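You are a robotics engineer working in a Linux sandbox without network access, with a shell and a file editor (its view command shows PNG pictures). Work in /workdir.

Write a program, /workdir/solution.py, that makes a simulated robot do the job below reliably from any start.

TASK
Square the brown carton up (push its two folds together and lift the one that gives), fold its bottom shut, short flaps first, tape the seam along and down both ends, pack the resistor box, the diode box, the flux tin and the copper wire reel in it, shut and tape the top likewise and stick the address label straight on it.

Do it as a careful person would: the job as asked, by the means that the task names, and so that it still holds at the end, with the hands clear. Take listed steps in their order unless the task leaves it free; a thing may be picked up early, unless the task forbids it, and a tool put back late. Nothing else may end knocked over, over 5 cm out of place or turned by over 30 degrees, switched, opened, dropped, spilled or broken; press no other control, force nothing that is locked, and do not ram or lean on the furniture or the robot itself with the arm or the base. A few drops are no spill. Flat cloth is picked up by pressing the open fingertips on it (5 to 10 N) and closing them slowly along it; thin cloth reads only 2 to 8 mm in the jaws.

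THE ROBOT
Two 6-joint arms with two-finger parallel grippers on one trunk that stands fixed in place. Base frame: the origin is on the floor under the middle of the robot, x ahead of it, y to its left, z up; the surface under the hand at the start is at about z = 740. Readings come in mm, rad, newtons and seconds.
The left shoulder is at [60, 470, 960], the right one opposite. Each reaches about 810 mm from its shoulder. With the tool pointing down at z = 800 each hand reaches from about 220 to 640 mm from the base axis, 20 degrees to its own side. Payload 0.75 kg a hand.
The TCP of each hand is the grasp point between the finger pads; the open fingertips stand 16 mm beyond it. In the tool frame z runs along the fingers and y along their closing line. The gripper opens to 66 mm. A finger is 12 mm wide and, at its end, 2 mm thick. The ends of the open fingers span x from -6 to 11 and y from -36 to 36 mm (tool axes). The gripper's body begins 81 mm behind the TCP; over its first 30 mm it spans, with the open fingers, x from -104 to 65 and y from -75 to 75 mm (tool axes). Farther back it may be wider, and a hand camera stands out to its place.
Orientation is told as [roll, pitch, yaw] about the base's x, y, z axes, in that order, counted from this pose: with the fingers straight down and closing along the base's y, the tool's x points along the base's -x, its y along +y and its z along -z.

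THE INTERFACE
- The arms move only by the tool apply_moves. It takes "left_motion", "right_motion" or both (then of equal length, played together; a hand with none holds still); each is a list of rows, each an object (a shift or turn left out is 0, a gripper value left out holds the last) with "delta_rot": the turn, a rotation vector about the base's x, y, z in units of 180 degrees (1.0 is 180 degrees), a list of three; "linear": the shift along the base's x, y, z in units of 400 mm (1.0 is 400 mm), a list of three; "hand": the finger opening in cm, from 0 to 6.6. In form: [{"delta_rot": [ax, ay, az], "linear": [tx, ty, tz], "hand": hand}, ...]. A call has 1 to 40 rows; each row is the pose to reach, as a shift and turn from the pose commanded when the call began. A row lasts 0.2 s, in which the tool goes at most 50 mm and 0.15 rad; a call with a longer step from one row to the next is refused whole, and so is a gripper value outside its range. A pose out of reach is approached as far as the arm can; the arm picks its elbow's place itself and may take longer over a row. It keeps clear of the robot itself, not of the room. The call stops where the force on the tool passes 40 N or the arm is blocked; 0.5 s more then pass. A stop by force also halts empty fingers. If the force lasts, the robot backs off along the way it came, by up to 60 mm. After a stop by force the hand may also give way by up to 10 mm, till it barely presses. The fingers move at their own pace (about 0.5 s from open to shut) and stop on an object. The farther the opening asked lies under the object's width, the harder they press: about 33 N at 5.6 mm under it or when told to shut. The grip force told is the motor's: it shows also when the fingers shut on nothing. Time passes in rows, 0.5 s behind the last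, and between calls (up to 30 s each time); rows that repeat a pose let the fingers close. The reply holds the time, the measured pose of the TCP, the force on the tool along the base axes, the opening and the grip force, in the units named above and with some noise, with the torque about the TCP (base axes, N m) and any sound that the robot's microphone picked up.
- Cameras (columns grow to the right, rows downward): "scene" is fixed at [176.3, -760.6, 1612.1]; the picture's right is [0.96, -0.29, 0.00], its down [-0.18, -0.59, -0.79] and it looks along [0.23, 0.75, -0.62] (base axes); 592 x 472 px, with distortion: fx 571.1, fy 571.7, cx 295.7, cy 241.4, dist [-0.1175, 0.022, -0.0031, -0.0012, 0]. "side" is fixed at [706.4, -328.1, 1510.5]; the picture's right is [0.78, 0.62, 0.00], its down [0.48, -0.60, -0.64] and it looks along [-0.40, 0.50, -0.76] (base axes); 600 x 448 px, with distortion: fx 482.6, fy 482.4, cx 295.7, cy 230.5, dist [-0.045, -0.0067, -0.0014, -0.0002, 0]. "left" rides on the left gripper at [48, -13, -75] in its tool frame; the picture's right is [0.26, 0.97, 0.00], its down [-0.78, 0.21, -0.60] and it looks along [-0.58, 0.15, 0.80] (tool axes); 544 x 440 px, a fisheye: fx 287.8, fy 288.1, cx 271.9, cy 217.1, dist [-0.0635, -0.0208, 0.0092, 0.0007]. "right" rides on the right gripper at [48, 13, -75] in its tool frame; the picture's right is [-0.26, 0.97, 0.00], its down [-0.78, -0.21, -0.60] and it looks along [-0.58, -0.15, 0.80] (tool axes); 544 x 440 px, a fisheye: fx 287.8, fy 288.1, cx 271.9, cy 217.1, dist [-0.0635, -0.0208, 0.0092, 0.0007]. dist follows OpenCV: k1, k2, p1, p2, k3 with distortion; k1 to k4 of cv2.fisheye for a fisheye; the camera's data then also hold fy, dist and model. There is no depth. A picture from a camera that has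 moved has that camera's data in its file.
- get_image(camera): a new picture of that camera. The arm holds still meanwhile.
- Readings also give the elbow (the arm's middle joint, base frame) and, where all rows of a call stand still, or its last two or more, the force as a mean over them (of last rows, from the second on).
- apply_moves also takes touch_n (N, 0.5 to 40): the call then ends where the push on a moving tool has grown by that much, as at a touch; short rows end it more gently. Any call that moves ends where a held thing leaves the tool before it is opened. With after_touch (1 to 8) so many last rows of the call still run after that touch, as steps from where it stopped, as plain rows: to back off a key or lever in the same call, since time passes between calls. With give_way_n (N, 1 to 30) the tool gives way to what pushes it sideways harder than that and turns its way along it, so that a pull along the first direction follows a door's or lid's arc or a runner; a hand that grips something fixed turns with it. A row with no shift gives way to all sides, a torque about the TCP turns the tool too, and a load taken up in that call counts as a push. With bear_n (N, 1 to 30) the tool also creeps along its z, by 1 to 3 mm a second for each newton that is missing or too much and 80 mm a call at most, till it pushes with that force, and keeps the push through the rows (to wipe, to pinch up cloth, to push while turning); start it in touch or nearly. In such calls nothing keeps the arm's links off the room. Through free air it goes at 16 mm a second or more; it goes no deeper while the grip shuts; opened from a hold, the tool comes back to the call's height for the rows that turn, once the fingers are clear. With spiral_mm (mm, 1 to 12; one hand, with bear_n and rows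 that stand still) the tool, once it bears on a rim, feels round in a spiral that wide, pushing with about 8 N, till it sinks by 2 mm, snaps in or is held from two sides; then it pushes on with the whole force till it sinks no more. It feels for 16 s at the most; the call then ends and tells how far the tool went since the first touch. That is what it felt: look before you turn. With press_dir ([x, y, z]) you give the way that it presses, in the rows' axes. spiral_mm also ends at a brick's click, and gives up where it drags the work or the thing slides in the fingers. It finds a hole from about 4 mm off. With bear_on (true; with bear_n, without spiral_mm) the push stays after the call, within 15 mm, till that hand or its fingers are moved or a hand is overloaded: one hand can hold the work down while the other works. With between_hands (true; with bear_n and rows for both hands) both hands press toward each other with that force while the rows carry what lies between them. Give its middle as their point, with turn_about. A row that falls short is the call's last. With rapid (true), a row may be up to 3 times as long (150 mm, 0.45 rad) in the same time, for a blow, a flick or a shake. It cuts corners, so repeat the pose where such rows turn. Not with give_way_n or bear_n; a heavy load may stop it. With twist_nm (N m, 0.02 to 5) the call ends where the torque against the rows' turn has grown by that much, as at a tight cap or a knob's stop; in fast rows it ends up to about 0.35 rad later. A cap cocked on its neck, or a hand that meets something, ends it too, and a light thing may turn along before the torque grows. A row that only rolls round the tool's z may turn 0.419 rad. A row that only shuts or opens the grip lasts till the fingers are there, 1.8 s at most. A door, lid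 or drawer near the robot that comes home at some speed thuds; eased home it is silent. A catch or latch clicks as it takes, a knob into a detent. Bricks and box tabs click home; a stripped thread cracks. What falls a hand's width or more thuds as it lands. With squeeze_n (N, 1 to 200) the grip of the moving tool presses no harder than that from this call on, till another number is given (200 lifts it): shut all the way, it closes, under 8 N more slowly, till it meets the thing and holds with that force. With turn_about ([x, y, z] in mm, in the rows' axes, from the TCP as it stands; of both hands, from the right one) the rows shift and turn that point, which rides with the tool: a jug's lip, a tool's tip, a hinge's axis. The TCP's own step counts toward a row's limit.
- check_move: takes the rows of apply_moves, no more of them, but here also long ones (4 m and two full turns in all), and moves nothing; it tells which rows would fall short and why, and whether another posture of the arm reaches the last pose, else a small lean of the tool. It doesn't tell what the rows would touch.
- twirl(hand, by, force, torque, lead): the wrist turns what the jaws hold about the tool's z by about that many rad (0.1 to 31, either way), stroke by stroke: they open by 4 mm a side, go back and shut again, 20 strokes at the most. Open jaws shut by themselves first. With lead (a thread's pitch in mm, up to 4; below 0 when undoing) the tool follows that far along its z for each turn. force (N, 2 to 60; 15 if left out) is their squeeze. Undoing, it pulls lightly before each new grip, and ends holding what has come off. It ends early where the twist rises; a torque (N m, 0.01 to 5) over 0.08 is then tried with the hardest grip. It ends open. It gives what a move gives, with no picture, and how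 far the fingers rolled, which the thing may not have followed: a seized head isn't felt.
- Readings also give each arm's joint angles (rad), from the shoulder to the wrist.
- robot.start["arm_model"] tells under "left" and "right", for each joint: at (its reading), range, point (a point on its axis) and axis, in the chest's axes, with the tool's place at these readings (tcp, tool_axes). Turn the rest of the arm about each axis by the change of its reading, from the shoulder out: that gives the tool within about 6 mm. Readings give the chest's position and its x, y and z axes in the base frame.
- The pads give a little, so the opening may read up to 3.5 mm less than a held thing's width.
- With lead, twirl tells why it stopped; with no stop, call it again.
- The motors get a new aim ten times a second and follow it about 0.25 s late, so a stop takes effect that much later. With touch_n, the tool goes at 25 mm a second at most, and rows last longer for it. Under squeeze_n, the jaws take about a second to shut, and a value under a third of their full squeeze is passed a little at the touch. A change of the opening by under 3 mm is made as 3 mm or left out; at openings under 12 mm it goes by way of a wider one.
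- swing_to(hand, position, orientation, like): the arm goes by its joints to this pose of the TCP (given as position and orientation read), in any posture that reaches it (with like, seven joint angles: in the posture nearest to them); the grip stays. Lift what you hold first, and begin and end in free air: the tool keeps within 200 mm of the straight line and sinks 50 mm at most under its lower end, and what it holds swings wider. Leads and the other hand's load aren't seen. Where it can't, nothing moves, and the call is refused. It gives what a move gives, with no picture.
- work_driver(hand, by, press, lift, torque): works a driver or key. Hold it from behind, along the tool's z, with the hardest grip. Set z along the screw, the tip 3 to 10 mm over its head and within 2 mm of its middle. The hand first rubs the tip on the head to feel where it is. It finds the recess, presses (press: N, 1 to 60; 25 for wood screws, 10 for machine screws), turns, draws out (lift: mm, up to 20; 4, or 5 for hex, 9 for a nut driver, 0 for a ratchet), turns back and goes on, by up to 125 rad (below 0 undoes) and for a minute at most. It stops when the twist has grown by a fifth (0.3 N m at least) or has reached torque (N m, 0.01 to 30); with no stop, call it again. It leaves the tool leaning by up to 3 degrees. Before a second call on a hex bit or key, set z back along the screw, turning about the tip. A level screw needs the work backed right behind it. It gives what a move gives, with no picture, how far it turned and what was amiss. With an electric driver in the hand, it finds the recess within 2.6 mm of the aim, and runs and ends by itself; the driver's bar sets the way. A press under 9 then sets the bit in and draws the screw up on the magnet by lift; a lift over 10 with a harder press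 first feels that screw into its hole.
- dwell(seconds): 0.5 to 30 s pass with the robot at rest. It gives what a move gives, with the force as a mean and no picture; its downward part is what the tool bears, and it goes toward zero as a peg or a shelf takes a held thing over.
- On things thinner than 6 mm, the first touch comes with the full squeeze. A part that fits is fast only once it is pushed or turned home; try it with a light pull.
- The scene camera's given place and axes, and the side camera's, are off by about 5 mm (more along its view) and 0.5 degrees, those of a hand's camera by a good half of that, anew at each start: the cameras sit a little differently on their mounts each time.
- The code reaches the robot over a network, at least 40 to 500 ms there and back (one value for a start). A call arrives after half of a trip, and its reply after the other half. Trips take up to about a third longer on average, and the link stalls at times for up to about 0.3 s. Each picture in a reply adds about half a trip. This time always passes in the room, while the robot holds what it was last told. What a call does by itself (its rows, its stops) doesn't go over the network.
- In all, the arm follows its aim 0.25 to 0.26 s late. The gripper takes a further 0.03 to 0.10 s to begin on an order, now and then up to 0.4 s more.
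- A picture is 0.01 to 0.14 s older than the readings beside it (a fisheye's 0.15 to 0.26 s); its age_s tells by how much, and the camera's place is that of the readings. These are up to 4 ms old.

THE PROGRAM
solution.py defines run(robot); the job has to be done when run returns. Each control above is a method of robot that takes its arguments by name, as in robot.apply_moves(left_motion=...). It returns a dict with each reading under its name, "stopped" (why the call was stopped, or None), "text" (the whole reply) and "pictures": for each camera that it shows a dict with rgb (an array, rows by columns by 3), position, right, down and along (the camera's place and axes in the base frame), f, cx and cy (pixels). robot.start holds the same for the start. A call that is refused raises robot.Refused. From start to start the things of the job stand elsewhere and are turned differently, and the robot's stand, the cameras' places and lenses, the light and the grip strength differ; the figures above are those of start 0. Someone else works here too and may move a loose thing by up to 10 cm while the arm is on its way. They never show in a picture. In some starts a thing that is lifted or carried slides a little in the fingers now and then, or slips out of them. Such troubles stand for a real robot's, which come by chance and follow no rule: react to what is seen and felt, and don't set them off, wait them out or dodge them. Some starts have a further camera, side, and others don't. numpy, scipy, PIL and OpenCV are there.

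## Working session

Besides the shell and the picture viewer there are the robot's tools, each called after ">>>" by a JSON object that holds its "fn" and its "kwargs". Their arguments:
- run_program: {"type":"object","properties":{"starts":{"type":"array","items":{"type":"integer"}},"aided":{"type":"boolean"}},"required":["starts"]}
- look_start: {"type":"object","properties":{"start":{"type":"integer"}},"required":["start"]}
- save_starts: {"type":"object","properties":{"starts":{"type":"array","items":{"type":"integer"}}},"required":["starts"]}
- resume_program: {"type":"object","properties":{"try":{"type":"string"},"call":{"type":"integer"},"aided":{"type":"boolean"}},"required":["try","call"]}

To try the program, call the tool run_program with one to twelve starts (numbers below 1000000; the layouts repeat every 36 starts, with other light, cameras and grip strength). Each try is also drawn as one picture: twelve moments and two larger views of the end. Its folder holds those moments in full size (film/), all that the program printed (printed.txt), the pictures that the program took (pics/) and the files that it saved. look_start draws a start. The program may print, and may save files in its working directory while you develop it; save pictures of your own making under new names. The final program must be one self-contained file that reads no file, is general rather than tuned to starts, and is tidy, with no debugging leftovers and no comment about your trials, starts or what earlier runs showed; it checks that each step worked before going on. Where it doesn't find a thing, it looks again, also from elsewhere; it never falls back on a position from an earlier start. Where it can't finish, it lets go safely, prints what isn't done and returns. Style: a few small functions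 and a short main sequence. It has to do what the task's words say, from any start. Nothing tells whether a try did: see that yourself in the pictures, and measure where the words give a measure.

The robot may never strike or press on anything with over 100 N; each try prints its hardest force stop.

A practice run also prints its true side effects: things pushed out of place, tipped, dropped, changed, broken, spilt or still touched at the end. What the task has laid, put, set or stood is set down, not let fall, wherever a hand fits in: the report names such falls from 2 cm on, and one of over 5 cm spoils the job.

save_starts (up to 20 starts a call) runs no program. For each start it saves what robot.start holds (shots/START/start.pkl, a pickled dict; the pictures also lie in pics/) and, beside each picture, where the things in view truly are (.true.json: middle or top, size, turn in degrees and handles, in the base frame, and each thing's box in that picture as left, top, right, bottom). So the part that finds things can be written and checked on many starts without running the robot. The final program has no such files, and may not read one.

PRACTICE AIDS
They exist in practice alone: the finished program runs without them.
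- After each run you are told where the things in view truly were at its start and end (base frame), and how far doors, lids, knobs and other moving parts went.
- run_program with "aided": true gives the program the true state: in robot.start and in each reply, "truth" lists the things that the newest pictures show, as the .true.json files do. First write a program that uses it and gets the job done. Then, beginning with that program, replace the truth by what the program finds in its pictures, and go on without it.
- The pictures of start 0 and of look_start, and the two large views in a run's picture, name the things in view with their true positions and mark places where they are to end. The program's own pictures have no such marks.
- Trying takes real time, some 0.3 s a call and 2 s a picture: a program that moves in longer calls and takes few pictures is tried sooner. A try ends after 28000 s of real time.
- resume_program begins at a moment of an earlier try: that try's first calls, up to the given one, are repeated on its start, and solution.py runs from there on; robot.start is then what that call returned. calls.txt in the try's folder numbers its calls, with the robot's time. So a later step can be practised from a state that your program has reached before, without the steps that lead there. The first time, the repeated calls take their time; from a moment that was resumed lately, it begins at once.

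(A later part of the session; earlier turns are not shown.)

```bash
cd /workdir; ls; ls src; wc -l src/*.py; cat mk.py
```

```text
an1.py
an10.py
an2.py
an3.py
an4.py
an5.py
an6.py
an7.py
an8.py
an9.py
ba1.pkl
ba13.pkl
ba6.pkl
bb1.pkl
bb13.pkl
bb6.pkl
both.sh
cal6.pkl
calib.py
cam.py
chk.py
d.sh
e1.py
e10.py
e11.py
e12.py
e13.py
e14.py
e15.py
e16.py
e17.py
e18.py
e19.py
e2.py
e20.py
e21.py
e22.py
e23.py
e24.py
e25.py
e26.py
e27.py
e28.py
e29.py
e3.py
e30.py
e31.py
e32.py
e33.py
e34.py
e4.py
e5.py
e6.py
e7.py
e8.py
e9.py
ed.py
ed1.py
geo.py
lab.py
last.py
lay.py
mk.py
mk.sh
mont.py
off.py
pics
runs
shots
solution.py
src
start0
t1.py
t10.py
t11.py
t12.py
t13.py
t14.py
t15.py
t16.py
t17.py
t18.py
t19.py
t2.py
t20.py
t21.py
t22.py
t23.py
t24.py
t25.py
t26.py
t27.py
t28.py
t29.py
t3.py
t30.py
t31.py
t4.py
t5.py
t6.py
t7.py
t8.py
t9.py
tr.py
up.py
v
work.py
dev.py
dry.py
p1_core.py
p2_camera.py
p3_find.py
p3b_fit.py
p3c_look.py
p4_steps.py
p5_main.py
x1.py
x2.py
  155 src/dev.py
   81 src/dry.py
  410 src/p1_core.py
  102 src/p2_camera.py
   77 src/p3_find.py
  302 src/p3b_fit.py
   92 src/p3c_look.py
  818 src/p4_steps.py
   19 src/p5_main.py
   13 src/x1.py
    8 src/x2.py
 2077 total
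# python3 mk.py [final] [stop=K] [real=carton,good] [quit] [resume=RUN:STAGE] [x=extra.py]
import sys,re,pickle,zlib,base64,glob
o=dict(a.split('=') if '=' in a else (a,1) for a in sys.argv[1:])
P=['p1_core','p2_camera','p3_find','p3b_fit','p3c_look','p4_steps','p5_main']; rd=lambda f:open(f'/workdir/src/{f}.py').read()
s=''.join(map(rd,P))
if 'final' not in o:
    res=''
    if 'resume' in o:
        run,st=o['resume'].split(':'); d,=glob.glob(f'/workdir/runs/{run}'); S=pickle.load(open(d+'/states.pkl','rb'))[int(st)]; res=base64.b64encode(zlib.compress(pickle.dumps(S))).decode(); print('resume',d.split('/')[-1],'call',S['call'])
    names=[n for n in re.findall(r'^def (\w+)',rd('p4_steps')+rd('p3c_look'),re.M) if n not in('require','step','first_found','looks','survey','look')]
    real=o.get('real','all'); real='carton,good,label,gun,grip,tape' if real=='all' else real
    s+=f"\nSTOP={o.get('stop',99)}; REAL={real.split(',')}; QUIT={o.get('quit',0)}; STEPNAMES={set(names)}\nRESUME='{res}'\n"+rd('dev')
    if 'x' in o: s+='\n'+rd(o['x'])
compile(s,'s','exec'); open('/workdir/solution.py','w').write(s)
```

```bash
cd /workdir; cat src/p1_core.py
```

```text
"""Square up, pack, tape and label a carton with two arms and their hand cameras.

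Lengths are in mm, forces in N, joint angles in rad and all other angles in degrees.
A pose is a pair (position of the TCP, rotation matrix of the tool) in the base frame.
"""
import contextlib
import itertools

import cv2
import numpy as np
from scipy.spatial.transform import Rotation

HANDS = LEFT, RIGHT = 'left', 'right'
X, Y, Z = np.eye(3)
TABLE = 740.0
DOWN = np.diag([-1.0, 1.0, -1.0])
TIP = np.array([0.0, 0.0, 16.0])
OPEN = 66


class Setback(Exception):
    """A move was stopped or a check failed; the step may be tried again."""


class Unfinished(Exception):
    """A step has failed for good."""


# ---------------------------------------------------------------- geometry

def vec(*values):
    return np.array(values, float)


def norm(v):
    return np.linalg.norm(v, axis=-1)


def sin(angle):
    return np.sin(np.radians(angle))


def cos(angle):
    return np.cos(np.radians(angle))


def turn(axis, angle):
    return cv2.Rodrigues(axis * np.radians(angle))[0]


def turn_between(a, b):
    return Rotation.from_matrix(b @ a.T).as_rotvec()


def aim(heading, tilt, spin=0):
    """The tool leaning from straight down toward a heading, then spun about its fingers."""
    return turn(Z, heading) @ turn(Y, -tilt) @ DOWN @ turn(Z, spin)


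def at(point, R, local=TIP):
    """The pose that puts a point of the tool, by default its tip, on a point of the room."""
    return vec(*point) - R @ local, R


def raised(pose, dz):
    """A pose, or each pose of a station, moved up."""
    if isinstance(pose, dict):
        return {hand: raised(one, dz) for hand, one in pose.items()}
    return pose[0] + dz * Z, pose[1]


def blend(a, b, t):
    return a[0] + (b[0] - a[0]) * t, cv2.Rodrigues(turn_between(a[1], b[1]) * t)[0] @ a[1]


def steps_between(a, b, mm, rad):
    return int(np.ceil(max(1, norm(b[0] - a[0]) / mm, norm(turn_between(a[1], b[1])) / rad)))


class Place:
    """The frame of a thing on the table: its middle, its heading and its shape values."""

    def __init__(self, p, yaw, **shape):
        self.p, self.yaw, self.R, self.shape = vec(*p), yaw, turn(Z, yaw), shape

    def point(self, x, y, z):
        return self.p + self.R @ (x, y, z)

    def pose(self, point, R, local=TIP):
        return at(self.point(*point), self.R @ R, local)

    def local(self, point):
        return (point - self.p) @ self.R

    def shifted(self, x=0, y=0, z=0, **shape):
        return Place(self.point(x, y, z), self.yaw, **{**self.shape, **shape})


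# ---------------------------------------------------------------- the arms' model

SIDE = {LEFT: 1, RIGHT: -1}
SHOULDER = {LEFT: vec(60, 470, 960), RIGHT: vec(60, -470, 960)}
UPPER_ARM, FOREARM, WRIST_TO_TCP = vec(60, 0, 300), 300.0, 199.7
LOW = vec(-3.054, -1.815, 0.035, -3.054, -1.833, -3.054)
HIGH = vec(3.054, 1.222, 3.107, 3.054, 2.199, 3.054)
# How far each joint sags per N m of weight, and how far friction makes it trail.
SAG = vec(0, 3.6, 1.5, 12, 8, 0) / 1000
TRAIL, TRAIL_PER_NM = vec(2.4, 5, 5, 3, 3.5, 2) / 1000, vec(0, 2, 1.3, 0, 0, 0) / 1000
STIFFNESS = vec(130, 260, 260, 60, 60, 30)
# Balls (x, y, z, radius) that cover the gripper's body and cameras, in the tool frame.
BODY = np.array([(-8, y, -91, 22) for y in (-60, -30, 0, 30, 60)]
                + [(x, y, -91, 16) for x in (-25, 12) for y in (-62, 62)]
                + [(55, 0, -85, 24), (30, 0, -95, 20), (-95, 0, -118, 32), (-55, 0, -118, 18),
                   (0, 0, -130, 35), (0, 0, -165, 35)], float)
FINGER = np.array([(3, 1, 12, 5), (3, 2, -5, 9), (0, 5, -28, 15), (0, 4, -55, 24)], float)


def chain(hand, q):
    """Joint axes, points on them, and the pose, for joint angles q."""
    deg = np.degrees(q) * vec(-SIDE[hand], 1, 1, -SIDE[hand], 1, -SIDE[hand])
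    frames = list(itertools.accumulate(map(turn, (Z, Y, Y, Z, Y, Z), deg), np.matmul))
    axes = [F[:, 1] if k in (1, 2, 4) else -SIDE[hand] * F[:, 2] for k, F in enumerate(frames)]
    elbow = SHOULDER[hand] + frames[1] @ UPPER_ARM
    wrist = elbow + frames[2][:, 2] * FOREARM
    points = [SHOULDER[hand]] * 2 + [elbow] + [wrist] * 3
    return np.array(axes), np.array(points), wrist + frames[5][:, 2] * WRIST_TO_TCP, frames[5]


def forward(hand, q):
    return chain(hand, q)[2:]


def inverse(hand, pose, bend=1):
    """Joint angles for a pose, with the wrist bent the way that the sign of bend tells."""
    w = pose[0] - pose[1][:, 2] * WRIST_TO_TCP - SHOULDER[hand]
    heading, out, upper = np.arctan2(w[1], w[0]), norm(w[:2]), norm(UPPER_ARM)
    inner = (upper ** 2 + w @ w - FOREARM ** 2) / (2 * upper * norm(w))
    lean = np.arctan2(out, w[2]) - np.arccos(min(inner, 1))
    q2 = lean - np.arctan2(UPPER_ARM[0], UPPER_ARM[2])
    q3 = (np.arctan2(out - upper * np.sin(lean), w[2] - upper * np.cos(lean)) - q2) % (2 * np.pi)
    M = (turn(Z, np.degrees(heading)) @ turn(Y, np.degrees(q2 + q3))).T @ pose[1]
    b, s = np.copysign(1, bend), -SIDE[hand]
    return vec(s * heading, q2, q3, s * np.arctan2(b * M[1, 2], b * M[0, 2]),
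               b * np.arccos(np.clip(M[2, 2], -1, 1)), s * np.arctan2(b * M[2, 1], -b * M[2, 0]))


def leeway(q):
    """How far joint angles are from their limits, a straight elbow and a straight wrist."""
    return min((q - LOW).min(), (HIGH - q).min(), q[2] - 0.3, abs(q[4]) - 0.15)


def weight_torques(hand, q):
    axes, points, _, R = chain(hand, q)
    elbow, wrist = points[2:4]
    masses = ((0.8, 0.3 * points[0] + 0.7 * elbow, 1), (0.7, (elbow + wrist) / 2, 2),
              (0.8, wrist + R @ (-8, 0, 91), 4))
    return sum(-9.81e-3 * kg * np.cross(axes, centre - points)[:, 2] * (np.arange(6) <= last)
               for kg, centre, last in masses)


def hand_balls(pose, width=OPEN):
    finger = FINGER + (0, width / 2, 0, 0)
    balls = np.vstack([BODY, finger, finger * (1, -1, 1, 1)])
    return np.c_[pose[0] + balls[:, :3] @ pose[1].T, balls[:, 3]]


def arm_balls(hand, q):
    axes, points, p, R = chain(hand, q)
    upper = points[2] - points[0]
    corner = points[0] + 0.96 * upper - 0.19 * np.cross(axes[1], upper)
    links = np.vstack([np.linspace(points[3], points[2], 7), corner, (corner + points[0]) / 2])
    return np.vstack([hand_balls((p, R)), np.c_[links, np.full(len(links), 40)]])


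# ---------------------------------------------------------------- free paths

# Blocks (middle, axes, half sizes) to travel clear of: all that lies on the table or on the
# robot's plate, the wall on the left, the leaning cards, the robot's rear frame and bases.
ROOM = [(vec(400, 0, 700), np.eye(3), vec(900, 900, 135)),
        (vec(0, 740, 900), np.eye(3), vec(900, 100, 900)),
        (vec(760, 0, 800), turn(Y, 20), vec(100, 900, 280)),
        (vec(-215, 0, 900), np.eye(3), vec(100, 300, 900))]
REST = {LEFT: at((330, 430, 1080), aim(-30, 15)), RIGHT: at((300, -170, 1020), aim(50, 30))}
BASES = [(p - 55 * Z, np.eye(3), vec(70, 70, 90)) for p in SHOULDER.values()]


def clearance(balls, blocks):
    return min(((norm(np.maximum(abs((balls[:, :3] - p) @ R) - half, 0)) - balls[:, 3]).min()
                for p, R, half in blocks), default=np.inf)


def joint_path(knots, step):
    return np.vstack([np.linspace(a, b, int(abs(b - a).max() / step) + 2)[1:]
                      for a, b in zip(knots, knots[1:])])


def route(room, start, goal):
    """Knots in joint space from start to goal, bent where room(q) tells of too little clearance."""
    def cost(knots):
        return sum(max(0, min(25, *(r - 3 + 40 * abs(q - e).max() for e, r in ends)) - room(q)) ** 2
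                   for q in joint_path(knots, 0.1))

    ends, rng = [(start, room(start)), (goal, room(goal))], np.random.default_rng(0)
    best = np.linspace(start, goal, 5)
    lowest = cost(best)
    for _ in range(300):
        if lowest < 10:
            break
        trial = best.copy()
        trial[1:4] += np.outer(rng.integers(0, 2, 3), rng.normal(0, rng.choice((0.05, 0.15, 0.3)), 6))
        price = cost(trial)
        if price < lowest:
            best, lowest = trial, price
    return best


# ---------------------------------------------------------------- moving the arms

class Arm:
    """One arm. Its goals are true poses; what it is told makes up for offsets, sag and friction."""

    def __init__(self, rig, hand):
        self.rig, self.hand = rig, hand
        self.offsets, self.mount, self.blind, self.table = np.zeros(6), np.zeros(6), None, None
        self.heading, self.learned = np.zeros(6), np.zeros((2, 6))
        self.push, self.lever, self.weight = np.zeros(3), TIP, 0
        self.goal, self.q, self.told = self.pose(), self.joints(), self.reading()

    def read(self, name):
        return self.rig.last[f'{self.hand}_{name}']

    def reading(self):
        return vec(*self.read('position')), Rotation.from_euler('xyz', self.read('orientation')).as_matrix() @ DOWN

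    def joints(self):
        return np.delete(self.read('joint angles'), 2)

    def width(self):
        return self.read('gripper_width')

    def pose(self):
        (p, R), q = self.reading(), self.joints()
        (p0, R0), (p1, R1) = forward(self.hand, q), forward(self.hand, q + self.offsets)
        return p + p1 - p0, R1 @ R0.T @ R

    def tip(self, local=TIP):
        p, R = self.pose()
        return p + R @ local

    def error(self):
        """The way to the goal: mm, and rad as mm on a lever of 200."""
        p, R = self.pose()
        return np.r_[self.goal[0] - p, 200 * turn_between(R, self.goal[1])]

    def order(self, pose):
        """Take a pose as the goal and work out what the motors have to be told for it."""
        q = inverse(self.hand, pose, self.q[4])
        self.heading = np.clip(self.heading + (q - self.q) / 0.004, -1, 1)
        self.learned *= np.exp(-abs(q - self.q).max())
        self.q, self.goal, load = q, pose, weight_torques(self.hand, q)
        axes, points, p, R = chain(self.hand, q)
        work = (np.cross(axes, p + R @ self.lever - points) @ self.push
                + np.cross(axes, p + R @ TIP - points)[:, 2] * self.weight)
        lead = (work / 1000 / STIFFNESS - SAG * load + self.heading * (TRAIL + TRAIL_PER_NM * abs(load))
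                + (self.learned[0] * (1 - self.heading) + self.learned[1] * (1 + self.heading)) / 2)
        p1, R1 = forward(self.hand, q - self.offsets + lead)
        return pose[0] + p1 - p, R1 @ R.T @ pose[1]

    def learn(self):
        """Move the edges of each joint's friction band by the error that is left."""
        axes, points, p, _ = chain(self.hand, self.q)
        J = np.vstack([np.cross(axes, p - points).T, 200 * axes.T])
        miss = J.T @ np.linalg.solve(J @ J.T + 400 * np.eye(6), self.error())
        for j in np.flatnonzero(abs(miss) > 0.0015):
            edge, before = int(miss[j] > 0), self.heading[j]
            self.heading[j] = np.sign(miss[j])
            if before * self.heading[j] > 0.5:
                self.learned[edge, j] += miss[j]
            else:
                self.learned[edge, j] += miss[j] / 2
                self.learned[1 - edge, j] += miss[j] * abs(before)
        self.learned = np.clip(self.learned, -0.04, 0.04)

    def swing(self, pose, bend):
        """Go by the joints, which also makes the commanded pose known."""
        self.q, self.heading = inverse(self.hand, pose, bend), np.zeros(6)
        p, R = self.order(pose)
        self.rig.call('swing_to', hand=self.hand, position=list(p), like=list(np.insert(self.q, 2, 0)),
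                      orientation=list(Rotation.from_matrix(R @ DOWN).as_euler('xyz')))
        self.told = p, R

    def anchor(self):
        """Stop pushing and take the place where the hand stands as its goal."""
        self.push = np.zeros(3)
        try:
            self.swing(self.pose(), self.joints()[4])
        except Setback:
            self.told = self.reading()

    def go(self, *poses, push=None, exact=False, **options):
        if push is not None:
            self.push = vec(*push)
        self.rig.move({self.hand: poses}, **options)
        if exact:
            self.rig.settle(self.hand)

    def shift(self, x=0, y=0, z=0, **options):
        self.go((self.goal[0] + (x, y, z), self.goal[1]), **options)

    def grip(self, width, hold=2):
        self.go(self.goal, width=width, hold=hold)

    def gauge(self):
        """A function of joint angles: the clearance from the room, the carton, the other arm and the limits."""
        other, = (arm_balls(arm.hand, arm.q) for arm in self.rig.arms.values() if arm is not self)
        blocks = ROOM + self.rig.blocks

        def room(q):
            balls = arm_balls(self.hand, q)
            apart = norm(balls[:, None, :3] - other[:, :3]) - balls[:, None, 3] - other[:, 3]
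            return min(clearance(balls, blocks), clearance(balls[:-2], BASES), apart.min(), 15 + 200 * leeway(q))
        return room

    def travel(self, pose, width=None):
        """Go through free air."""
        self.push = np.zeros(3)
        goal = inverse(self.hand, pose, self.q[4])
        if abs(goal - self.q).max() > 0.001 or width and abs(width - self.width()) > 3:
            path = joint_path(route(self.gauge(), self.q, goal), 0.13)
            self.go(*[forward(self.hand, q) for q in path], width=width, mm=46, rad=0.14)


class Rig:
    """Both arms, the newest readings and what is known of the things on the table."""

    def __init__(self, robot):
        self.robot, self.last = robot, dict(robot.start)
        self.arms = {hand: Arm(self, hand) for hand in HANDS}
        self.left, self.right = self.arms.values()
        self.carton = self.seen = self.survey = self.label = self.taken = None
        self.gun = self.gun_home = self.grip = None
        self.known, self.holding, self.sounds = {}, set(), ''

    @property
    def blocks(self):
        return [block_of(self.carton)] if self.carton else []

    def call(self, name, **arguments):
        try:
            self.last.update(getattr(self.robot, name)(**arguments))
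        except self.robot.Refused as refusal:
            raise Setback(f'{name} was refused: {refusal}') from None
        self.sounds += ''.join(line for line in self.last['text'].split('\n') if 'heard' in line)

    def wait(self, seconds):
        self.call('dwell', seconds=seconds)

    def move(self, paths, width=None, mm=30, rad=0.11, hold=0):
        """Lead hands through their lists of poses together, at mm and rad a row."""
        arms = [self.arms[hand] for hand in paths]
        rows = [[arm.told for arm in arms]]
        for goals in zip(*paths.values()):
            legs = [(arm.goal, goal) for arm, goal in zip(arms, goals)]
            count = max(steps_between(*leg, mm, rad) for leg in legs)
            for i in range(1, count + 1):
                jumps = list(zip(rows[-1], [arm.order(blend(*leg, i / count)) for arm, leg in zip(arms, legs)]))
                parts = max(steps_between(*jump, 48, 0.145) for jump in jumps)
                rows += [[blend(*jump, k / parts) for jump in jumps] for k in range(1, parts + 1)]
        rows = rows[1:] + rows[-1:] * hold
        for i in range(0, len(rows), 40):
            self.send(arms, rows[i:i + 40], width if isinstance(width, dict) else dict.fromkeys(paths, width))

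    def send(self, arms, rows, widths):
        motions = {}
        for arm, poses in zip(arms, zip(*rows)):
            jaws = {} if widths[arm.hand] is None else {'hand': widths[arm.hand] / 10}
            motions[f'{arm.hand}_motion'] = [
                dict(linear=list((p - arm.told[0]) / 400), **jaws,
                     delta_rot=list(turn_between(arm.told[1], R) / np.pi)) for p, R in poses]
            arm.told = poses[-1]
        try:
            self.call('apply_moves', **motions)
            if self.last['stopped'] or 'out of reach' in self.last['text']:
                raise Setback(self.last['stopped'] or 'a pose was out of reach')
        except Setback:
            for arm in self.arms.values():
                arm.anchor()
            raise

    def go(self, *stations, exact=False, **options):
        """Move one hand or both through stations, each given as {hand: pose}."""
        self.move({hand: [station[hand] for station in stations] for hand in stations[0]}, **options)
        if exact:
            self.settle(*stations[0])

    def travel(self, station, width=None):
        """Bring the hands of a station to their poses, and any other free hand to its rest."""
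        for hand in sorted(set(HANDS) - self.holding, key=lambda hand: (hand in station, hand)):
            self.arms[hand].travel(station.get(hand, REST[hand]), width if hand in station else None)

    def settle(self, *hands):
        """Work off what friction has left of the way, in free air."""
        for _ in range(4):
            errors = {hand: self.arms[hand].error() for hand in hands}
            off = [hand for hand, e in errors.items() if norm(e[:3]) > 1.5 or norm(e[3:]) > 2.4]
            if not off:
                return
            for hand in off:
                self.arms[hand].learn()
            self.move({hand: [self.arms[hand].goal] for hand in off}, hold=1)
```

```bash
cd /workdir; cat src/p2_camera.py src/p3_find.py src/p3c_look.py src/p5_main.py
```

```text
# ---------------------------------------------------------------- the hand cameras

class View:
    """A picture of a hand's camera, with the place that it was truly taken from."""

    def __init__(self, hand, q, picture):
        self.hand, self.q, self.rgb = hand, q, picture['rgb']
        self.focal, self.centre = vec(picture['f'], picture['fy']), vec(picture['cx'], picture['cy'])
        self.lens = vec(*picture['dist'])
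        axes = Rotation.from_matrix(np.transpose([picture[k] for k in ('right', 'down', 'along')]))
        p, R = forward(hand, q)
        self.on_tool = R.T @ (picture['position'] - p), R.T @ axes.as_matrix()

    def correct(self, offsets, mount):
        p, R = self.tool = forward(self.hand, self.q + offsets)
        self.p = p + R @ (self.on_tool[0] + mount[:3])
        self.R = R @ cv2.Rodrigues(mount[3:])[0] @ self.on_tool[1]
        return self

    def pixels(self, points):
        c = (points - self.p) @ self.R
        out = np.hypot(c[..., 0], c[..., 1]) + 1e-9
        angle = np.minimum(np.arctan2(out, c[..., 2]), 1.4)
        bent = angle * np.polyval([*self.lens[::-1], 1], angle * angle)
        return c[..., :2] * (bent / out)[..., None] * self.focal + self.centre

    def rays(self, pixels):
        """Unit directions in the camera's axes."""
        flat = cv2.fisheye.undistortPoints(((pixels - self.centre) / self.focal)[None], np.eye(3), self.lens)[0]
        rays = np.c_[flat, np.ones(len(flat))]
        return rays / norm(rays)[:, None]


def photograph(arm):
    arm.rig.wait(0.5)
    arm.rig.call('get_image', camera=arm.hand)
    return View(arm.hand, arm.joints(), arm.rig.last['pictures'][arm.hand]).correct(arm.offsets, arm.mount)


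def features(view):
    grey = cv2.cvtColor(view.rgb, cv2.COLOR_RGB2GRAY)
    keys, looks = cv2.SIFT_create(contrastThreshold=0.012).detectAndCompute(grey, None)
    uv, size = np.array([k.pt for k in keys]) - 0.25, np.array([k.size for k in keys])
    u, v = uv.round().astype(int).T
    good = (cv2.blur(grey, (5, 5))[v, u] > 0.3 * np.percentile(grey, 80)) & (size < 14)
    good &= norm(uv - view.centre) < 262
    return uv[good], np.sqrt(looks / looks.sum(1, keepdims=True))[good], size[good]


def matches(views):
    """For each spot seen in two views: the views' numbers, its two rays and its weight."""
    found, rows = [features(view) for view in views], []
    for (i, (uv_i, looks_i, size_i)), (j, (uv_j, looks_j, size_j)) in itertools.combinations(enumerate(found), 2):
        unlike = 1 - looks_i @ looks_j.T
        best, (first, second) = unlike.argmin(1), np.sort(unlike, 1)[:, :2].T
        good = (unlike.argmin(0)[best] == np.arange(len(best))) & (first < 0.6 * second)
        a = np.flatnonzero(good & (norm(uv_i - uv_j[best]) > 4))
        if len(a):
            weight = 1 / (1 + len(a) / 60) / (1 + (size_i[a] ** 2 + size_j[best[a]] ** 2) / 64)
            rows.append((np.full(len(a), i), np.full(len(a), j), views[i].rays(uv_i[a]),
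                         views[j].rays(uv_j[best[a]]), weight))
    return [np.concatenate(column) for column in zip(*rows)]


# How far off an arm's joints and its camera's place and axes are expected to be.
ERROR_SCALE = np.r_[np.radians([1.2, 1.2, 1.2, 3, 2, 4]), [2.5] * 3, [0.004] * 3]


def fit_errors(views):
    """The errors of both arms that make the rays to each spot meet, and the share that do."""
    i, j, ray_i, ray_j, weight = matches(views)

    def misses(x):
        errors = dict(zip(HANDS, x.reshape(2, 12) * ERROR_SCALE))
        for view in views:
            view.correct(*np.split(errors[view.hand], 2))
        p, R = np.array([view.p for view in views]), np.array([view.R for view in views])
        a, b, base = np.einsum('nij,nj->ni', R[i], ray_i), np.einsum('nij,nj->ni', R[j], ray_j), p[j] - p[i]
        across, level = np.cross(base, a), (a * b).sum(1)
        depth = (base * (a - level[:, None] * b)).sum(1) / (1 - level ** 2 + 1e-9)
        return (across * b).sum(1) / np.hypot(norm(across), norm(np.cross(base, b))), depth

    x = np.zeros(24)
    for scale in np.r_[np.geomspace(0.06, 0.002, 10), [0.002] * 3]:
        miss, depth = misses(x)
        J = np.transpose([misses(x + 1e-3 * step)[0] - miss for step in np.eye(24)]) / 1e-3
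        w = weight * (depth > 60) * (depth < 1200) * (scale / (scale ** 2 + miss ** 2)) ** 2
        x -= np.linalg.solve(J.T @ (J * w[:, None]) + np.eye(24), J.T @ (w * miss) + x)
    return x.reshape(2, 12) * ERROR_SCALE, (abs(misses(x)[0]) < 0.003).mean()


# Tool poses (x, y, z, heading, tilt, spin) that show the table in many postures of each arm.
CALIBRATION = {
    RIGHT: [(300, -60, 1020, 20, 5, 0), (440, -60, 900, 0, -10, -15), (260, 100, 910, 0, 30, -70),
            (380, -30, 970, 40, 50, -90), (460, -120, 1030, 105, 65, 105), (250, 150, 920, 85, 50, 65),
            (320, -160, 980, 65, 70, 105), (280, 40, 920, 0, 70, 110), (280, -180, 910, 25, 50, 20)],
    LEFT: [(330, 420, 1050, 0, 0, 0), (330, 220, 1050, -20, 5, 0), (520, 430, 990, -130, 35, -105),
           (460, 40, 910, -80, 25, 55), (250, 50, 910, 10, 50, -95), (390, 160, 910, -25, 55, -100),
           (320, 40, 1040, 35, 55, 100), (410, 250, 920, -45, 55, 100), (330, 440, 1010, -50, 55, 100),
           (260, 110, 940, -75, 40, -35), (280, 460, 1130, -15, 45, 110)]}


# ---------------------------------------------------------------- the shapes of the things

GOODS = {'resistor box': (84, 50, 30), 'diode box': (66, 44, 28), 'flux tin': (51, 51, 26),
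         'copper wire reel': (52, 52, 32)}
# For each flap: the outward normal of its wall, and how far out and up its hinge is.
HINGES = {'near': (-X, 110, 47), 'far': (X, 110, 47), 'right': (-Y, 75, 51), 'left': (Y, 75, 51)}
# How the standing carton is turned in each of its other ways to lie.
LIES = {'standing': np.eye(3), 'on end': turn(Y, -90), 'lying': turn(Y, -90) @ turn(Z, -90)}


def carton_at(p, yaw, **shape):
    """The flaps' angles are those at its upper end; closed tells of the other end."""
    return Place(p, yaw, **{'lie': 'standing', 'shear': 90, 'closed': False, **dict.fromkeys(HINGES, 0), **shape})


FLAT_SHAPE = carton_at((0, 0, 0), 0, lie='lying', shear=2).shape


def beside(box, hand):
    """The frame of a square carton that shares the long wall on this side with a sheared one."""
    shear = box.shape['shear']
    return box.shifted(SIDE[hand] * 75 * cos(shear), SIDE[hand] * 75 * (sin(shear) - 1))


def carton_plates(shape):
    """The walls and flaps as blocks (middle, axes, half sizes) in the carton's frame."""
    across, lie, plates = vec(cos(shape['shear']), sin(shape['shear']), 0), LIES[shape['lie']], []
    for flap, (outward, reach, height) in HINGES.items():
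        if outward[0]:
            middle, along, half = outward * reach, across * outward[0], 75
        else:
            middle, along, half = across * reach * outward[1], -X * outward[1], 110
        normal = np.cross(along, Z)
        middle = middle + 2 * normal
        plates.append((middle, np.c_[along, Z, normal], vec(half, height, 2)))
        for end, angle in ((1, shape[flap]), (-1, 90 * shape['closed'])):
            R = turn(along, -end * angle) @ np.c_[along, Z, normal]
            plates.append((middle + end * (height * Z + 38 * R[:, 1]), R, vec(half - 1, 38, 2)))
    return [(lie @ p, lie @ R, half) for p, R, half in plates]


CORNERS = np.array(list(itertools.product((-1, 1), repeat=3)))
EDGES = np.array([pair for pair in itertools.combinations(CORNERS, 2) if norm(pair[0] - pair[1]) == 2])


def edges_of(blocks):
    """The two ends of each edge of the blocks."""
    return np.vstack([p + EDGES * half @ R.T for p, R, half in blocks])


def block_of(thing):
    if 'size' in thing.shape:
        return thing.p, thing.R, vec(*thing.shape['size']) / 2
    corners = edges_of(carton_plates(thing.shape)).reshape(-1, 3)
    return thing.point(*(corners.max(0) + corners.min(0)) / 2), thing.R, np.ptp(corners, axis=0) / 2


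def outline(good, margin):
    """Points round a good's footprint."""
    length, width, _ = good.shape['size']
    angles = np.arange(0, 360, 15)
    ring = np.c_[cos(angles), sin(angles), 0 * angles]
    if length > width:
        ring /= abs(ring).max(1, keepdims=True)
    return good.p + ring * (length / 2 + margin, width / 2 + margin, 0) @ good.R.T


def gun_axes(angle):
    """The gun's axes in the tool frame when it has swung by an angle in the jaws."""
    return turn(Y, angle) @ DOWN


def hanging(angle, slid=(0, 0, 0)):
    """The grip on the gun: the angle that it has swung by, and its roller in the tool frame."""
    return angle, gun_axes(angle) @ (vec(234, -34, 0) + slid)


# ---------------------------------------------------------------- looking for things

CAMERA, CLEAR_SIGHT = vec(48, 0, -75), turn(Y, -14) @ Z


def viewpoint(arm, point, distance, heading, tilt):
    """A free pose, near the one wished for, whose camera has the point clear of the fingers."""
    room = arm.gauge()

    def pose(way):
        return at(point, aim(heading + way[0], tilt + way[1]), CAMERA + (distance + way[2]) * CLEAR_SIGHT)

    ways = itertools.product((0, -15, 15, -30, 30), (0, -10, 10, 20), (0, 50))
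    return pose(max(ways, key=lambda way: min(room(inverse(arm.hand, pose(way))), 35) - norm(way) / 8))


def look(arm):
    return prepare(photograph(arm), arm.blind, arm.table)


def looks(g, sights):
    """Pictures of the free hands from their sights, and then from elsewhere, as long as asked for."""
    for shift in (0, 30, -30):
        hands = [hand for hand in sights if hand not in g.holding]
        for hand in hands:
            point, distance, heading, tilt = sights[hand]
            pose = viewpoint(g.arms[hand], point, distance + abs(shift), heading + shift, tilt)
            g.arms[hand].travel(pose, OPEN)
        yield [look(g.arms[hand]) for hand in hands]


def first_found(name, fit, attempts):
    for views in attempts:
        place = fit(views)
        if place is not None:
            return place
    raise Setback(f'the {name} is not to be seen')


def survey(g):
    """Looks at the right part of the table; the last one serves as long as nothing is touched."""
    if g.survey:
        yield g.survey
    for g.survey in looks(g, {LEFT: (vec(480, 130, TABLE), 430, -50, 10), RIGHT: (vec(410, -20, TABLE), 380, 45, 0)}):
        yield g.survey


def find_good(g, name, arm=None):
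    close = [[look(arm)]] if arm else []
    g.known[name] = first_found(name, lambda views: fit_good(g, name, views), itertools.chain(close, survey(g)))
    return g.known[name]


def find_label(g):
    g.label = first_found('label', lambda views: fit_label(g, views), survey(g))
    return g.label


def find_gun(g):
    point = (g.gun.p if g.gun else vec(450, 560, 770)) - (45, 30, 0)
    g.gun = first_found('tape gun', lambda views: fit_gun(g, views), looks(g, {LEFT: (point, 330, 15, 5)}))
    return g.gun


def find_gun_in_hand(g):
    views = (prepare(photograph(g.left), g.left.blind & False, g.left.table) for _ in range(2))
    g.grip = first_found('tape gun', lambda view: fit_grip(g, view), views)
    return g.grip


def find_carton(g):
    """Refine the carton as it is expected, unless it was seen and not touched since."""
    if g.carton is None or g.carton is not g.seen:
        point = block_of(g.carton)[0] if g.carton else vec(450, 280, TABLE)
        flat = g.carton is None or g.carton.shape['shear'] < 10
        sights = {LEFT: (point, 430, -75, 5 if flat else 25), RIGHT: (point, 450 if flat else 400, 60, 32)}
        enough = (views for views in itertools.accumulate(looks(g, sights)) if len(views) > 1)
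        g.carton = g.seen = first_found('carton', lambda views: fit_carton(g, views), enough)
    return g.carton


def untaped(g):
    """The spots of the seam, from the far wall to the near one, that no picture shows tape on."""
    box, bare = find_carton(g), np.ones(len(SEAM), bool)
    sights = {LEFT: (box.point(90, 0, 40), 270, box.yaw - 150, 25), RIGHT: (box.point(-90, 0, 40), 330, 45, 35)}
    for views in itertools.islice(looks(g, sights), 2):
        bare &= ~tape_seen(box, views)
        if not bare.any():
            break
    return np.flatnonzero(bare)


# ---------------------------------------------------------------- the job

JOB = (calibrate, clear_table, square_up, stand_on_top, push_shorts_singly, shut, tip_over, stand_on_bottom,
       pack_all, shut, stick_label)


def run(robot):
    g = Rig(robot)
    try:
        for arm in g.arms.values():
            arm.anchor()
        for stage in JOB:
            stage(g)
        g.travel({})
    except (Setback, Unfinished) as what:
        withdraw(g)
        print(f'Not done: {what}, and all that comes after it.')
```

```bash
cd /workdir; cat src/p3b_fit.py
```

```text
# ---------------------------------------------------------------- what pictures show

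BLURS = (6, 3, 1.5, 0.7)
# Colours as hues() tells them, less the table's, and how much each of the three values may differ.
TINTS = {'blue': ((-0.6, -0.73, -0.3), (0.3, 0.35, 0.8)), 'red': ((0.68, -0.2, -0.65), (0.3, 0.25, 0.8)),
         'yellow': ((0.08, 0.85, 0), (0.2, 0.4, 0.6)), 'orange': ((0.22, 0.5, -0.4), (0.15, 0.3, 0.6)),
         'black': ((-0.18, -0.29, -1.5), (0.2, 0.2, 0.7)), 'pale': ((-0.22, -0.35, 0.2), (0.18, 0.18, 0.6)),
         'maroon': ((0.55, -0.22, -1.3), (0.3, 0.25, 0.9)), 'card': ((0, 0, -0.15), (0.1, 0.15, 0.35)),
         'slit': ((0, 0, -1.2), (0.3, 0.3, 0.6))}


def blurred(image, sigma):
    return cv2.GaussianBlur(np.float32(image), (0, 0), sigma)


def sample(image, pixels):
    """An image's values at pixels; 0 outside it."""
    flat = np.float32(pixels).reshape(-1, 2)
    rows = np.resize(flat, (len(flat) // 1000 + 1, 1000, 2))
    values = cv2.remap(image, rows, None, cv2.INTER_LINEAR).reshape(-1, *image.shape[2:])
    return values[:len(flat)].reshape(pixels.shape[:-1] + image.shape[2:])


def hues(view):
    """How red, how yellow and how bright each pixel is."""
    red, green, blue = cv2.split(np.log(blurred(view.rgb, 0.7) + 8))
    return np.dstack([red - green, green - blue, green])


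def blind_spots(views):
    """Where a hand's pictures never show anything but its own black fingers and their rim."""
    brightest = np.max([cv2.blur(view.rgb[..., 1], (3, 3)) for view in views], axis=0)
    dark = brightest < 0.45 * np.sort(brightest, axis=None)[-30000]
    return cv2.dilate(np.uint8(dark), np.ones((7, 7))) > 0


def table_colour(views, blind):
    spots = np.mgrid[300:640:10, -130:580:10, TABLE:TABLE + 1].reshape(3, -1).T
    found = np.vstack([sample(hues(view) * ~blind[..., None], view.pixels(spots)) for view in views])
    return np.median(found[found[:, 2] > 3], axis=0)


def prepare(view, blind, table):
    """Give a view its edges, from much blurred to sharp: their strength at twice their angle, and 1 if not blind."""
    view.blind, view.hues = blind, hues(view) - np.float32(table)
    dx, dy = (cv2.Sobel(view.hues, -1, *order) for order in ((1, 0), (0, 1)))
    power = (dx * dx + dy * dy).sum(2)
    usual = blurred(power, 3) + 8 * np.median(power[~blind])
    edges = np.dstack([(dy * dy - dx * dx).sum(2), -2 * (dx * dy).sum(2), usual]) * (~blind / usual)[..., None]
    view.edges = [blurred(edges, sigma) for sigma in BLURS]
    return view


def tint_maps(view, tint, wanted):
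    """How much each pixel has a tint, or lacks it, from much blurred to sharp."""
    middle, spread = TINTS[tint]
    like = np.exp(-norm((view.hues - middle) / spread) ** 4 / 4)
    return [blurred((like if wanted else 1 - like) * ~view.blind, sigma) for sigma in BLURS]


def on_edges(view, pieces, level):
    """For each piece of a line: how well it lies on an edge that runs its way, whether it is in view, its length."""
    ends = view.pixels(pieces)
    run, middle = (ends[..., 1, :] - ends[..., 0, :]) @ (1, 1j) + 0.01, (ends[..., 0, :] + ends[..., 1, :]) / 2
    found = sample(view.edges[level], middle)
    return (found[..., :2] @ (1, -1j) * run / run.conj()).real, found[..., 2], abs(run)


# ---------------------------------------------------------------- patterns, and where they fit

def strokes(ends, count=8):
    """Lines cut into short pieces, all given by their ends."""
    ends = np.reshape(ends, (-1, 2, 3))
    points = np.linspace(ends[:, 0], ends[:, 1], count + 1)
    return np.stack([points[:-1], points[1:]], axis=2).reshape(-1, 2, 3)


def rectangle(x, y, z, half_x, half_y):
    corners = (x, y, z) + vec((-1, -1, 0), (1, -1, 0), (1, 1, 0), (-1, 1, 0)) * (half_x, half_y, 0)
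    return strokes(np.stack([corners, np.roll(corners, 1, axis=0)], axis=1), 6)


def circle(x, y, z, radius, first=0, last=360, count=24):
    angles = np.linspace(first, last, count + 1)
    points = (x, y, z) + radius * np.c_[cos(angles), sin(angles), 0 * angles]
    return np.stack([points[:-1], points[1:]], axis=1)


def good_pattern(name):
    """A pattern holds a thing's edges, and lines on and round it with the tint that they have or lack."""
    (x, y, z), tint = vec(*GOODS[name]) / 2, dict(zip(GOODS, ('blue', 'red', 'yellow', 'black')))[name]
    if x == y:
        return [circle(0, 0, z, x)], [(circle(0, 0, z, x - 5), tint, True), (circle(0, 0, z, x + 6), tint, False)]
    return ([rectangle(0, 0, z, x, y), rectangle(0, -0.24 * y, z, x - 3, 0.62 * y)],
            [(rectangle(0, 0, z, x - 1.5, y - 1.5), tint, True), (rectangle(x / 2, 0.7 * y, z, x / 3, 2), tint, True),
             (rectangle(0, -0.24 * y, z, x - 7, 0.4 * y), 'pale', True)])


LABEL = ([rectangle(0, 0, 0, 57, 38)],
         [(rectangle(0, 0, 0, 52, 33), 'pale', True), (rectangle(0, 0, 0, 62, 43), 'pale', False)])
SLITS = strokes([(-125, 35, 3), (-53, 35, 3), (53, 35, 3), (125, 35, 3)])
FLAT = ([rectangle(0, 0, 3, 127, 187), SLITS],
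        [(SLITS, 'slit', True), (np.vstack([SLITS + 10 * Y, SLITS - 10 * Y, SLITS * (0.35, 1, 1)]), 'card', True)])
# The tape gun from above: its handle, the roll on its hub, and the roller.
ROLLER = vec(142.5, -51.5, 0)
GUN = ([rectangle(-89, -18, 15, 64, 11), circle(39, 9.5, 25, 36), circle(39, 9.5, 25, 53), circle(*ROLLER + 27 * Z, 11)],
       [(rectangle(-89, -18, 18, 59, 6), 'red', True), (circle(39, 9.5, 25, 30), 'red', True),
        (circle(39, 9.5, 25, 45), 'orange', True)])
# The gun from below, as the hand that holds it sees it: the end of its plate, the handle and the roll.
HELD_GUN = ([strokes([(-36.3, -33, -29), (-36.3, 23, -29), (-36.3, -33, -25.5), (-36.3, 23, -25.5),
                      (-36.3, 23, -29), (0, 23, -29), (-152, -25, -10), (-152, -11, -10),
                      (-145, -7.2, -11), (-45, -7.2, -11), (-145, -28.8, -11), (-45, -28.8, -11)]),
             circle(39, 9.5, 26, 53, 125, 188, 8), circle(39, 9.5, -23, 53.3, 90, 135, 4)],
            [(rectangle(-96, -18, -13, 51, 7), 'maroon', True), (circle(39, 9.5, 18, 53, 120, 165, 4), 'orange', True),
             (strokes([(-147, -3, -13), (-45, -3, -13), (-157, -25, -10), (-157, -11, -10)]), 'maroon', False)])


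def pattern_score(pattern, views, place):
    """A function that tells how well a pattern fits in each view; place(points, ways) puts it in the room."""
    pieces, patches = np.vstack(pattern[0]), pattern[1]
    maps = [[tint_maps(view, *patch[1:]) for patch in patches] for view in views]

    def score(ways, level):
        edges, spots, rows = place(pieces, ways), [place(patch[0].mean(1), ways) for patch in patches], []
        for view, tints in zip(views, maps):
            found, in_view, _ = np.mean(on_edges(view, edges, level), axis=-1)
            colours = [sample(tint[level], view.pixels(points)).mean(1) for tint, points in zip(tints, spots)]
            rows.append(np.prod(colours, axis=0) ** (1 / len(colours)) * (0.3 + found / (in_view + 0.1)))
        return np.array(rows)
    return score


def best_of(score, ways, level, count):
    scores = np.hstack([score(some, level).sum(0) for some in np.array_split(ways, len(ways) // 500 + 1)])
    return ways[np.argsort(-scores)[:count]]


def search(score, ways, step, rounds):
    """Improve the best ways by trying others round each; a round gives the sharpness and how many are kept."""
    rng = np.random.default_rng(0)
    for level, kept in rounds:
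        best = best_of(score, ways, level, kept)[:, None]
        near = np.hstack([best, best + rng.normal(size=(len(best), 16 + 60 // kept, len(step))) * step * BLURS[level]])
        ways = near[range(len(best)), score(np.vstack(near), level).sum(0).reshape(len(best), -1).argmax(1)]
    return ways[0]


ROUNDS = (0, 40), (1, 40), (1, 20), (2, 10), (2, 5), (3, 2), (3, 1), (3, 1)


def round_about(way, spread, count):
    return np.vstack([way, way + np.random.default_rng(0).uniform(-1, 1, (count, len(way))) * spread])


def placed(points, ways, z):
    """Points of a thing for each of its ways (x, y, yaw) to stand."""
    R = Rotation.from_euler('z', ways[:, 2:], degrees=True).as_matrix()
    moved = points.reshape(-1, 3) @ R.transpose(0, 2, 1) + np.c_[ways[:, :2], np.full(len(ways), z)][:, None]
    return moved.reshape(len(ways), *points.shape)


def in_hand(points, ways):
    """Points of the gun in the tool frame, for each way (its angle, the TCP's place on it) to hold it."""
    R = Rotation.from_euler('y', ways[:, :1], degrees=True).as_matrix() @ DOWN
    return ((points.reshape(-1, 3) - ways[:, None, 1:]) @ R.transpose(0, 2, 1)).reshape(len(ways), *points.shape)


def locate(pattern, views, low, high, yaws, least=0.7, **shape):
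    """The place between two level corners where a pattern fits, or None."""
    score = pattern_score(pattern, views, lambda points, ways: placed(points, ways, low[2]))
    grid = np.mgrid[low[0]:high[0]:7, low[1]:high[1]:7, :1].reshape(3, -1).T
    ways = best_of(score, np.vstack([grid + (0, 0, yaw) for yaw in yaws]), 0, 1500)
    way = search(score, ways, vec(0.6, 0.6, np.ptp(yaws) ** 0.5 / 20), ROUNDS[1:])
    QUALITY[:] = score(way[None], 3)[:, 0]
    if score(way[None], 3).max() > least:
        return Place((*way[:2], low[2]), way[2], **shape)


QUALITY = []


def fit_good(g, name, views):
    length, width, height = size = GOODS[name]
    yaws = range(-180, 180, 20) if length > width else [0]
    return locate(good_pattern(name), views, (230, -200, TABLE + height / 2), (720, 420), yaws, size=size)


def fit_label(g, views):
    return locate(LABEL, views, (400, -150, TABLE + 75), (680, 220), range(-30, 31, 10), 0.6)


def fit_gun(g, views):
    return locate(GUN, views, (300, 400, TABLE + 29), (620, 700), range(-40, 41, 8), 1)


def fit_grip(g, view):
    """The angle that the gun has swung by in the jaws, and its roller in the tool frame."""
    p, R = view.tool
    score = pattern_score(HELD_GUN, [view], lambda points, ways: p + in_hand(points, ways) @ R.T)
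    way = search(score, round_about(vec(112, -105, -18, -3), (30, 25, 2, 16), 6000), vec(0.2, 0.4, 0.15, 0.3), ROUNDS)
    QUALITY[:] = score(way[None], 3)[:, 0]
    if score(way[None], 3).max() > 0.7:
        return way[0], in_hand(ROLLER, way[None])[0]


# ---------------------------------------------------------------- fitting the carton

def in_sight(eye, pieces, blocks):
    """The pieces that no block hides from an eye."""
    p, R, half = map(np.array, zip(*blocks))
    start, way = (eye - p)[:, None] @ R, (pieces.mean(1) - eye) @ R + 1e-9
    reach = (half[:, None] - 0.3) / abs(way)
    enter, leave = (-start / way - reach).max(2), (-start / way + reach).min(2)
    return pieces[~(enter < np.minimum(leave, 1)).any(0)]


def shares(ends):
    """A weight for each piece in a picture, so that pieces on top of each other count once."""
    a, b = np.complex64(ends @ (1, 1j)).T
    run = b - a + 0.01
    off = ((a + b)[:, None] - (a + b)) / (2 * run)
    i, j = np.nonzero((abs(off.real) < 0.5) & (abs(off.imag) < 6 / abs(run)))
    return 1 / np.bincount(i, np.exp(-(off.imag[i, j] * abs(run[j])) ** 2 / 8) * np.cos(np.angle(run[i] / run[j])) ** 8)


def carton_score(box, views, doubt=0.0):
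    """A function that tells, in pixels of edge, how well a carton of this shape fits at ways near its own."""
    plates = carton_plates(box.shape)
    edges = edges_of(plates)
    pieces = strokes(edges[norm(edges[:, 1] - edges[:, 0]) > 6])
    shown = [in_sight(box.local(view.p), pieces, plates) for view in views]
    weights = [shares(view.pixels(box.p + its @ box.R.T)) for view, its in zip(views, shown)]

    def score(ways, level):
        rows = [on_edges(view, placed(its, ways, box.p[2]), level) for view, its in zip(views, shown)]
        return np.array([(found - doubt * in_view) * length @ w for (found, in_view, length), w in zip(rows, weights)])
    return score


def merit(box, views, level=3, doubt=0.0):
    return carton_score(box, views, doubt)(vec([*box.p[:2], box.yaw]), level).sum()


def align(box, views, spread, count, rounds):
    ways = np.vstack([round_about(vec(*box.p[:2], box.yaw), np.divide(spread, k), count // k ** 2) for k in (1, 4)])
    way = search(carton_score(box, views), ways, vec(0.6, 0.6, 0.3), rounds)
    return Place((*way[:2], box.p[2]), way[2], **box.shape)


def refine(expected, views):
    """Move the carton, shear it and turn its flaps till it fits."""
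    def best(trials, level):
        return max(trials, key=lambda trial: merit(trial, views, level) - 3 * abs(trial.shape['shear'] - shear)
                   - 0.5 * sum(abs(trial.shape[flap] - expected.shape[flap]) for flap in HINGES))

    def angles(flap, changes):
        """A long flap is open, or else it is held or taped shut."""
        near = np.add(box.shape[flap], changes)
        return np.minimum(near, 115) if flap in ('near', 'far') else {90, *near[near < 62]}

    shear = expected.shape['shear']
    box = align(expected, views, (120, 110, 36), 6000, ROUNDS[:5])
    box = best([align(box.shifted(shear=shear + more), views, (12, 12, 4), 150, ROUNDS[4:7]) for more in range(-8, 9, 4)], 2)
    for level, changes in ((1, range(-54, 55, 6)), (2, range(-9, 10, 3)), (3, range(-2, 3))):
        for flap in HINGES if box.shape['lie'] == 'standing' else ():
            box = best([box.shifted(**{flap: angle}) for angle in angles(flap, changes)], level)
        box = best([box.shifted(shear=box.shape['shear'] + more) for more in range(-2, 3)], max(level, 2))
        box = align(box, views, (0, 0, 0), 0, [(max(level, 2), 1)] * 3)
    return box


def fit_carton(g, views):
    """The carton as it is expected, or else lying as it did when it was last seen, or None."""
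    guesses = [g.carton] + [g.seen] * bool(g.seen and abs(g.seen.p[2] - g.carton.p[2]) > 5)
    for guess in guesses:
        if guess is None or guess.shape['shear'] < 10:
            flat = locate(FLAT, views, (270, 90, TABLE + 5), (610, 400), range(-40, 41, 5), 0.55, **FLAT_SHAPE)
            return flat and align(flat, views, (3, 3, 1), 50, ROUNDS[4:])
        box = refine(guess, views)
        QUALITY[:] = [merit(box, views) / (merit(box, views) - merit(box, views, doubt=1))]
        if merit(box, views, doubt=0.58) > 0:
            return box


# Spots that the tape has to cover, in the shut carton's frame, each with the normal of its face.
SEAM = np.array([(114, 0, z, *X) for z in (13, 30, 45)] + [(x, 0, 55, *Z) for x in np.linspace(102, -102, 13)]
                + [(-114, 0, z, *-X) for z in (45, 30, 13)])


def tape_seen(box, views):
    """Whether each spot of the seam is more orange than the card to both sides of it."""
    points, normals = box.p + SEAM[:, :3] @ box.R.T, SEAM[:, 3:] @ box.R.T
    seen = np.zeros(len(SEAM), bool)
    for view in views:
        across = points[:, None] + np.outer((-45, -11, 11, 45), box.R[:, 1])
        red, _, blue = sample(np.float32(cv2.blur(view.rgb, (3, 3))), view.pixels(across)).T
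        pale = (blue + 1) / (red + 1)
        facing = ((view.p - points) * normals).sum(1) > 0.2 * norm(view.p - points)
        seen |= facing & (pale[1:3].min(0) < 0.82 * pale[[0, 3]].min(0))
    return seen
```

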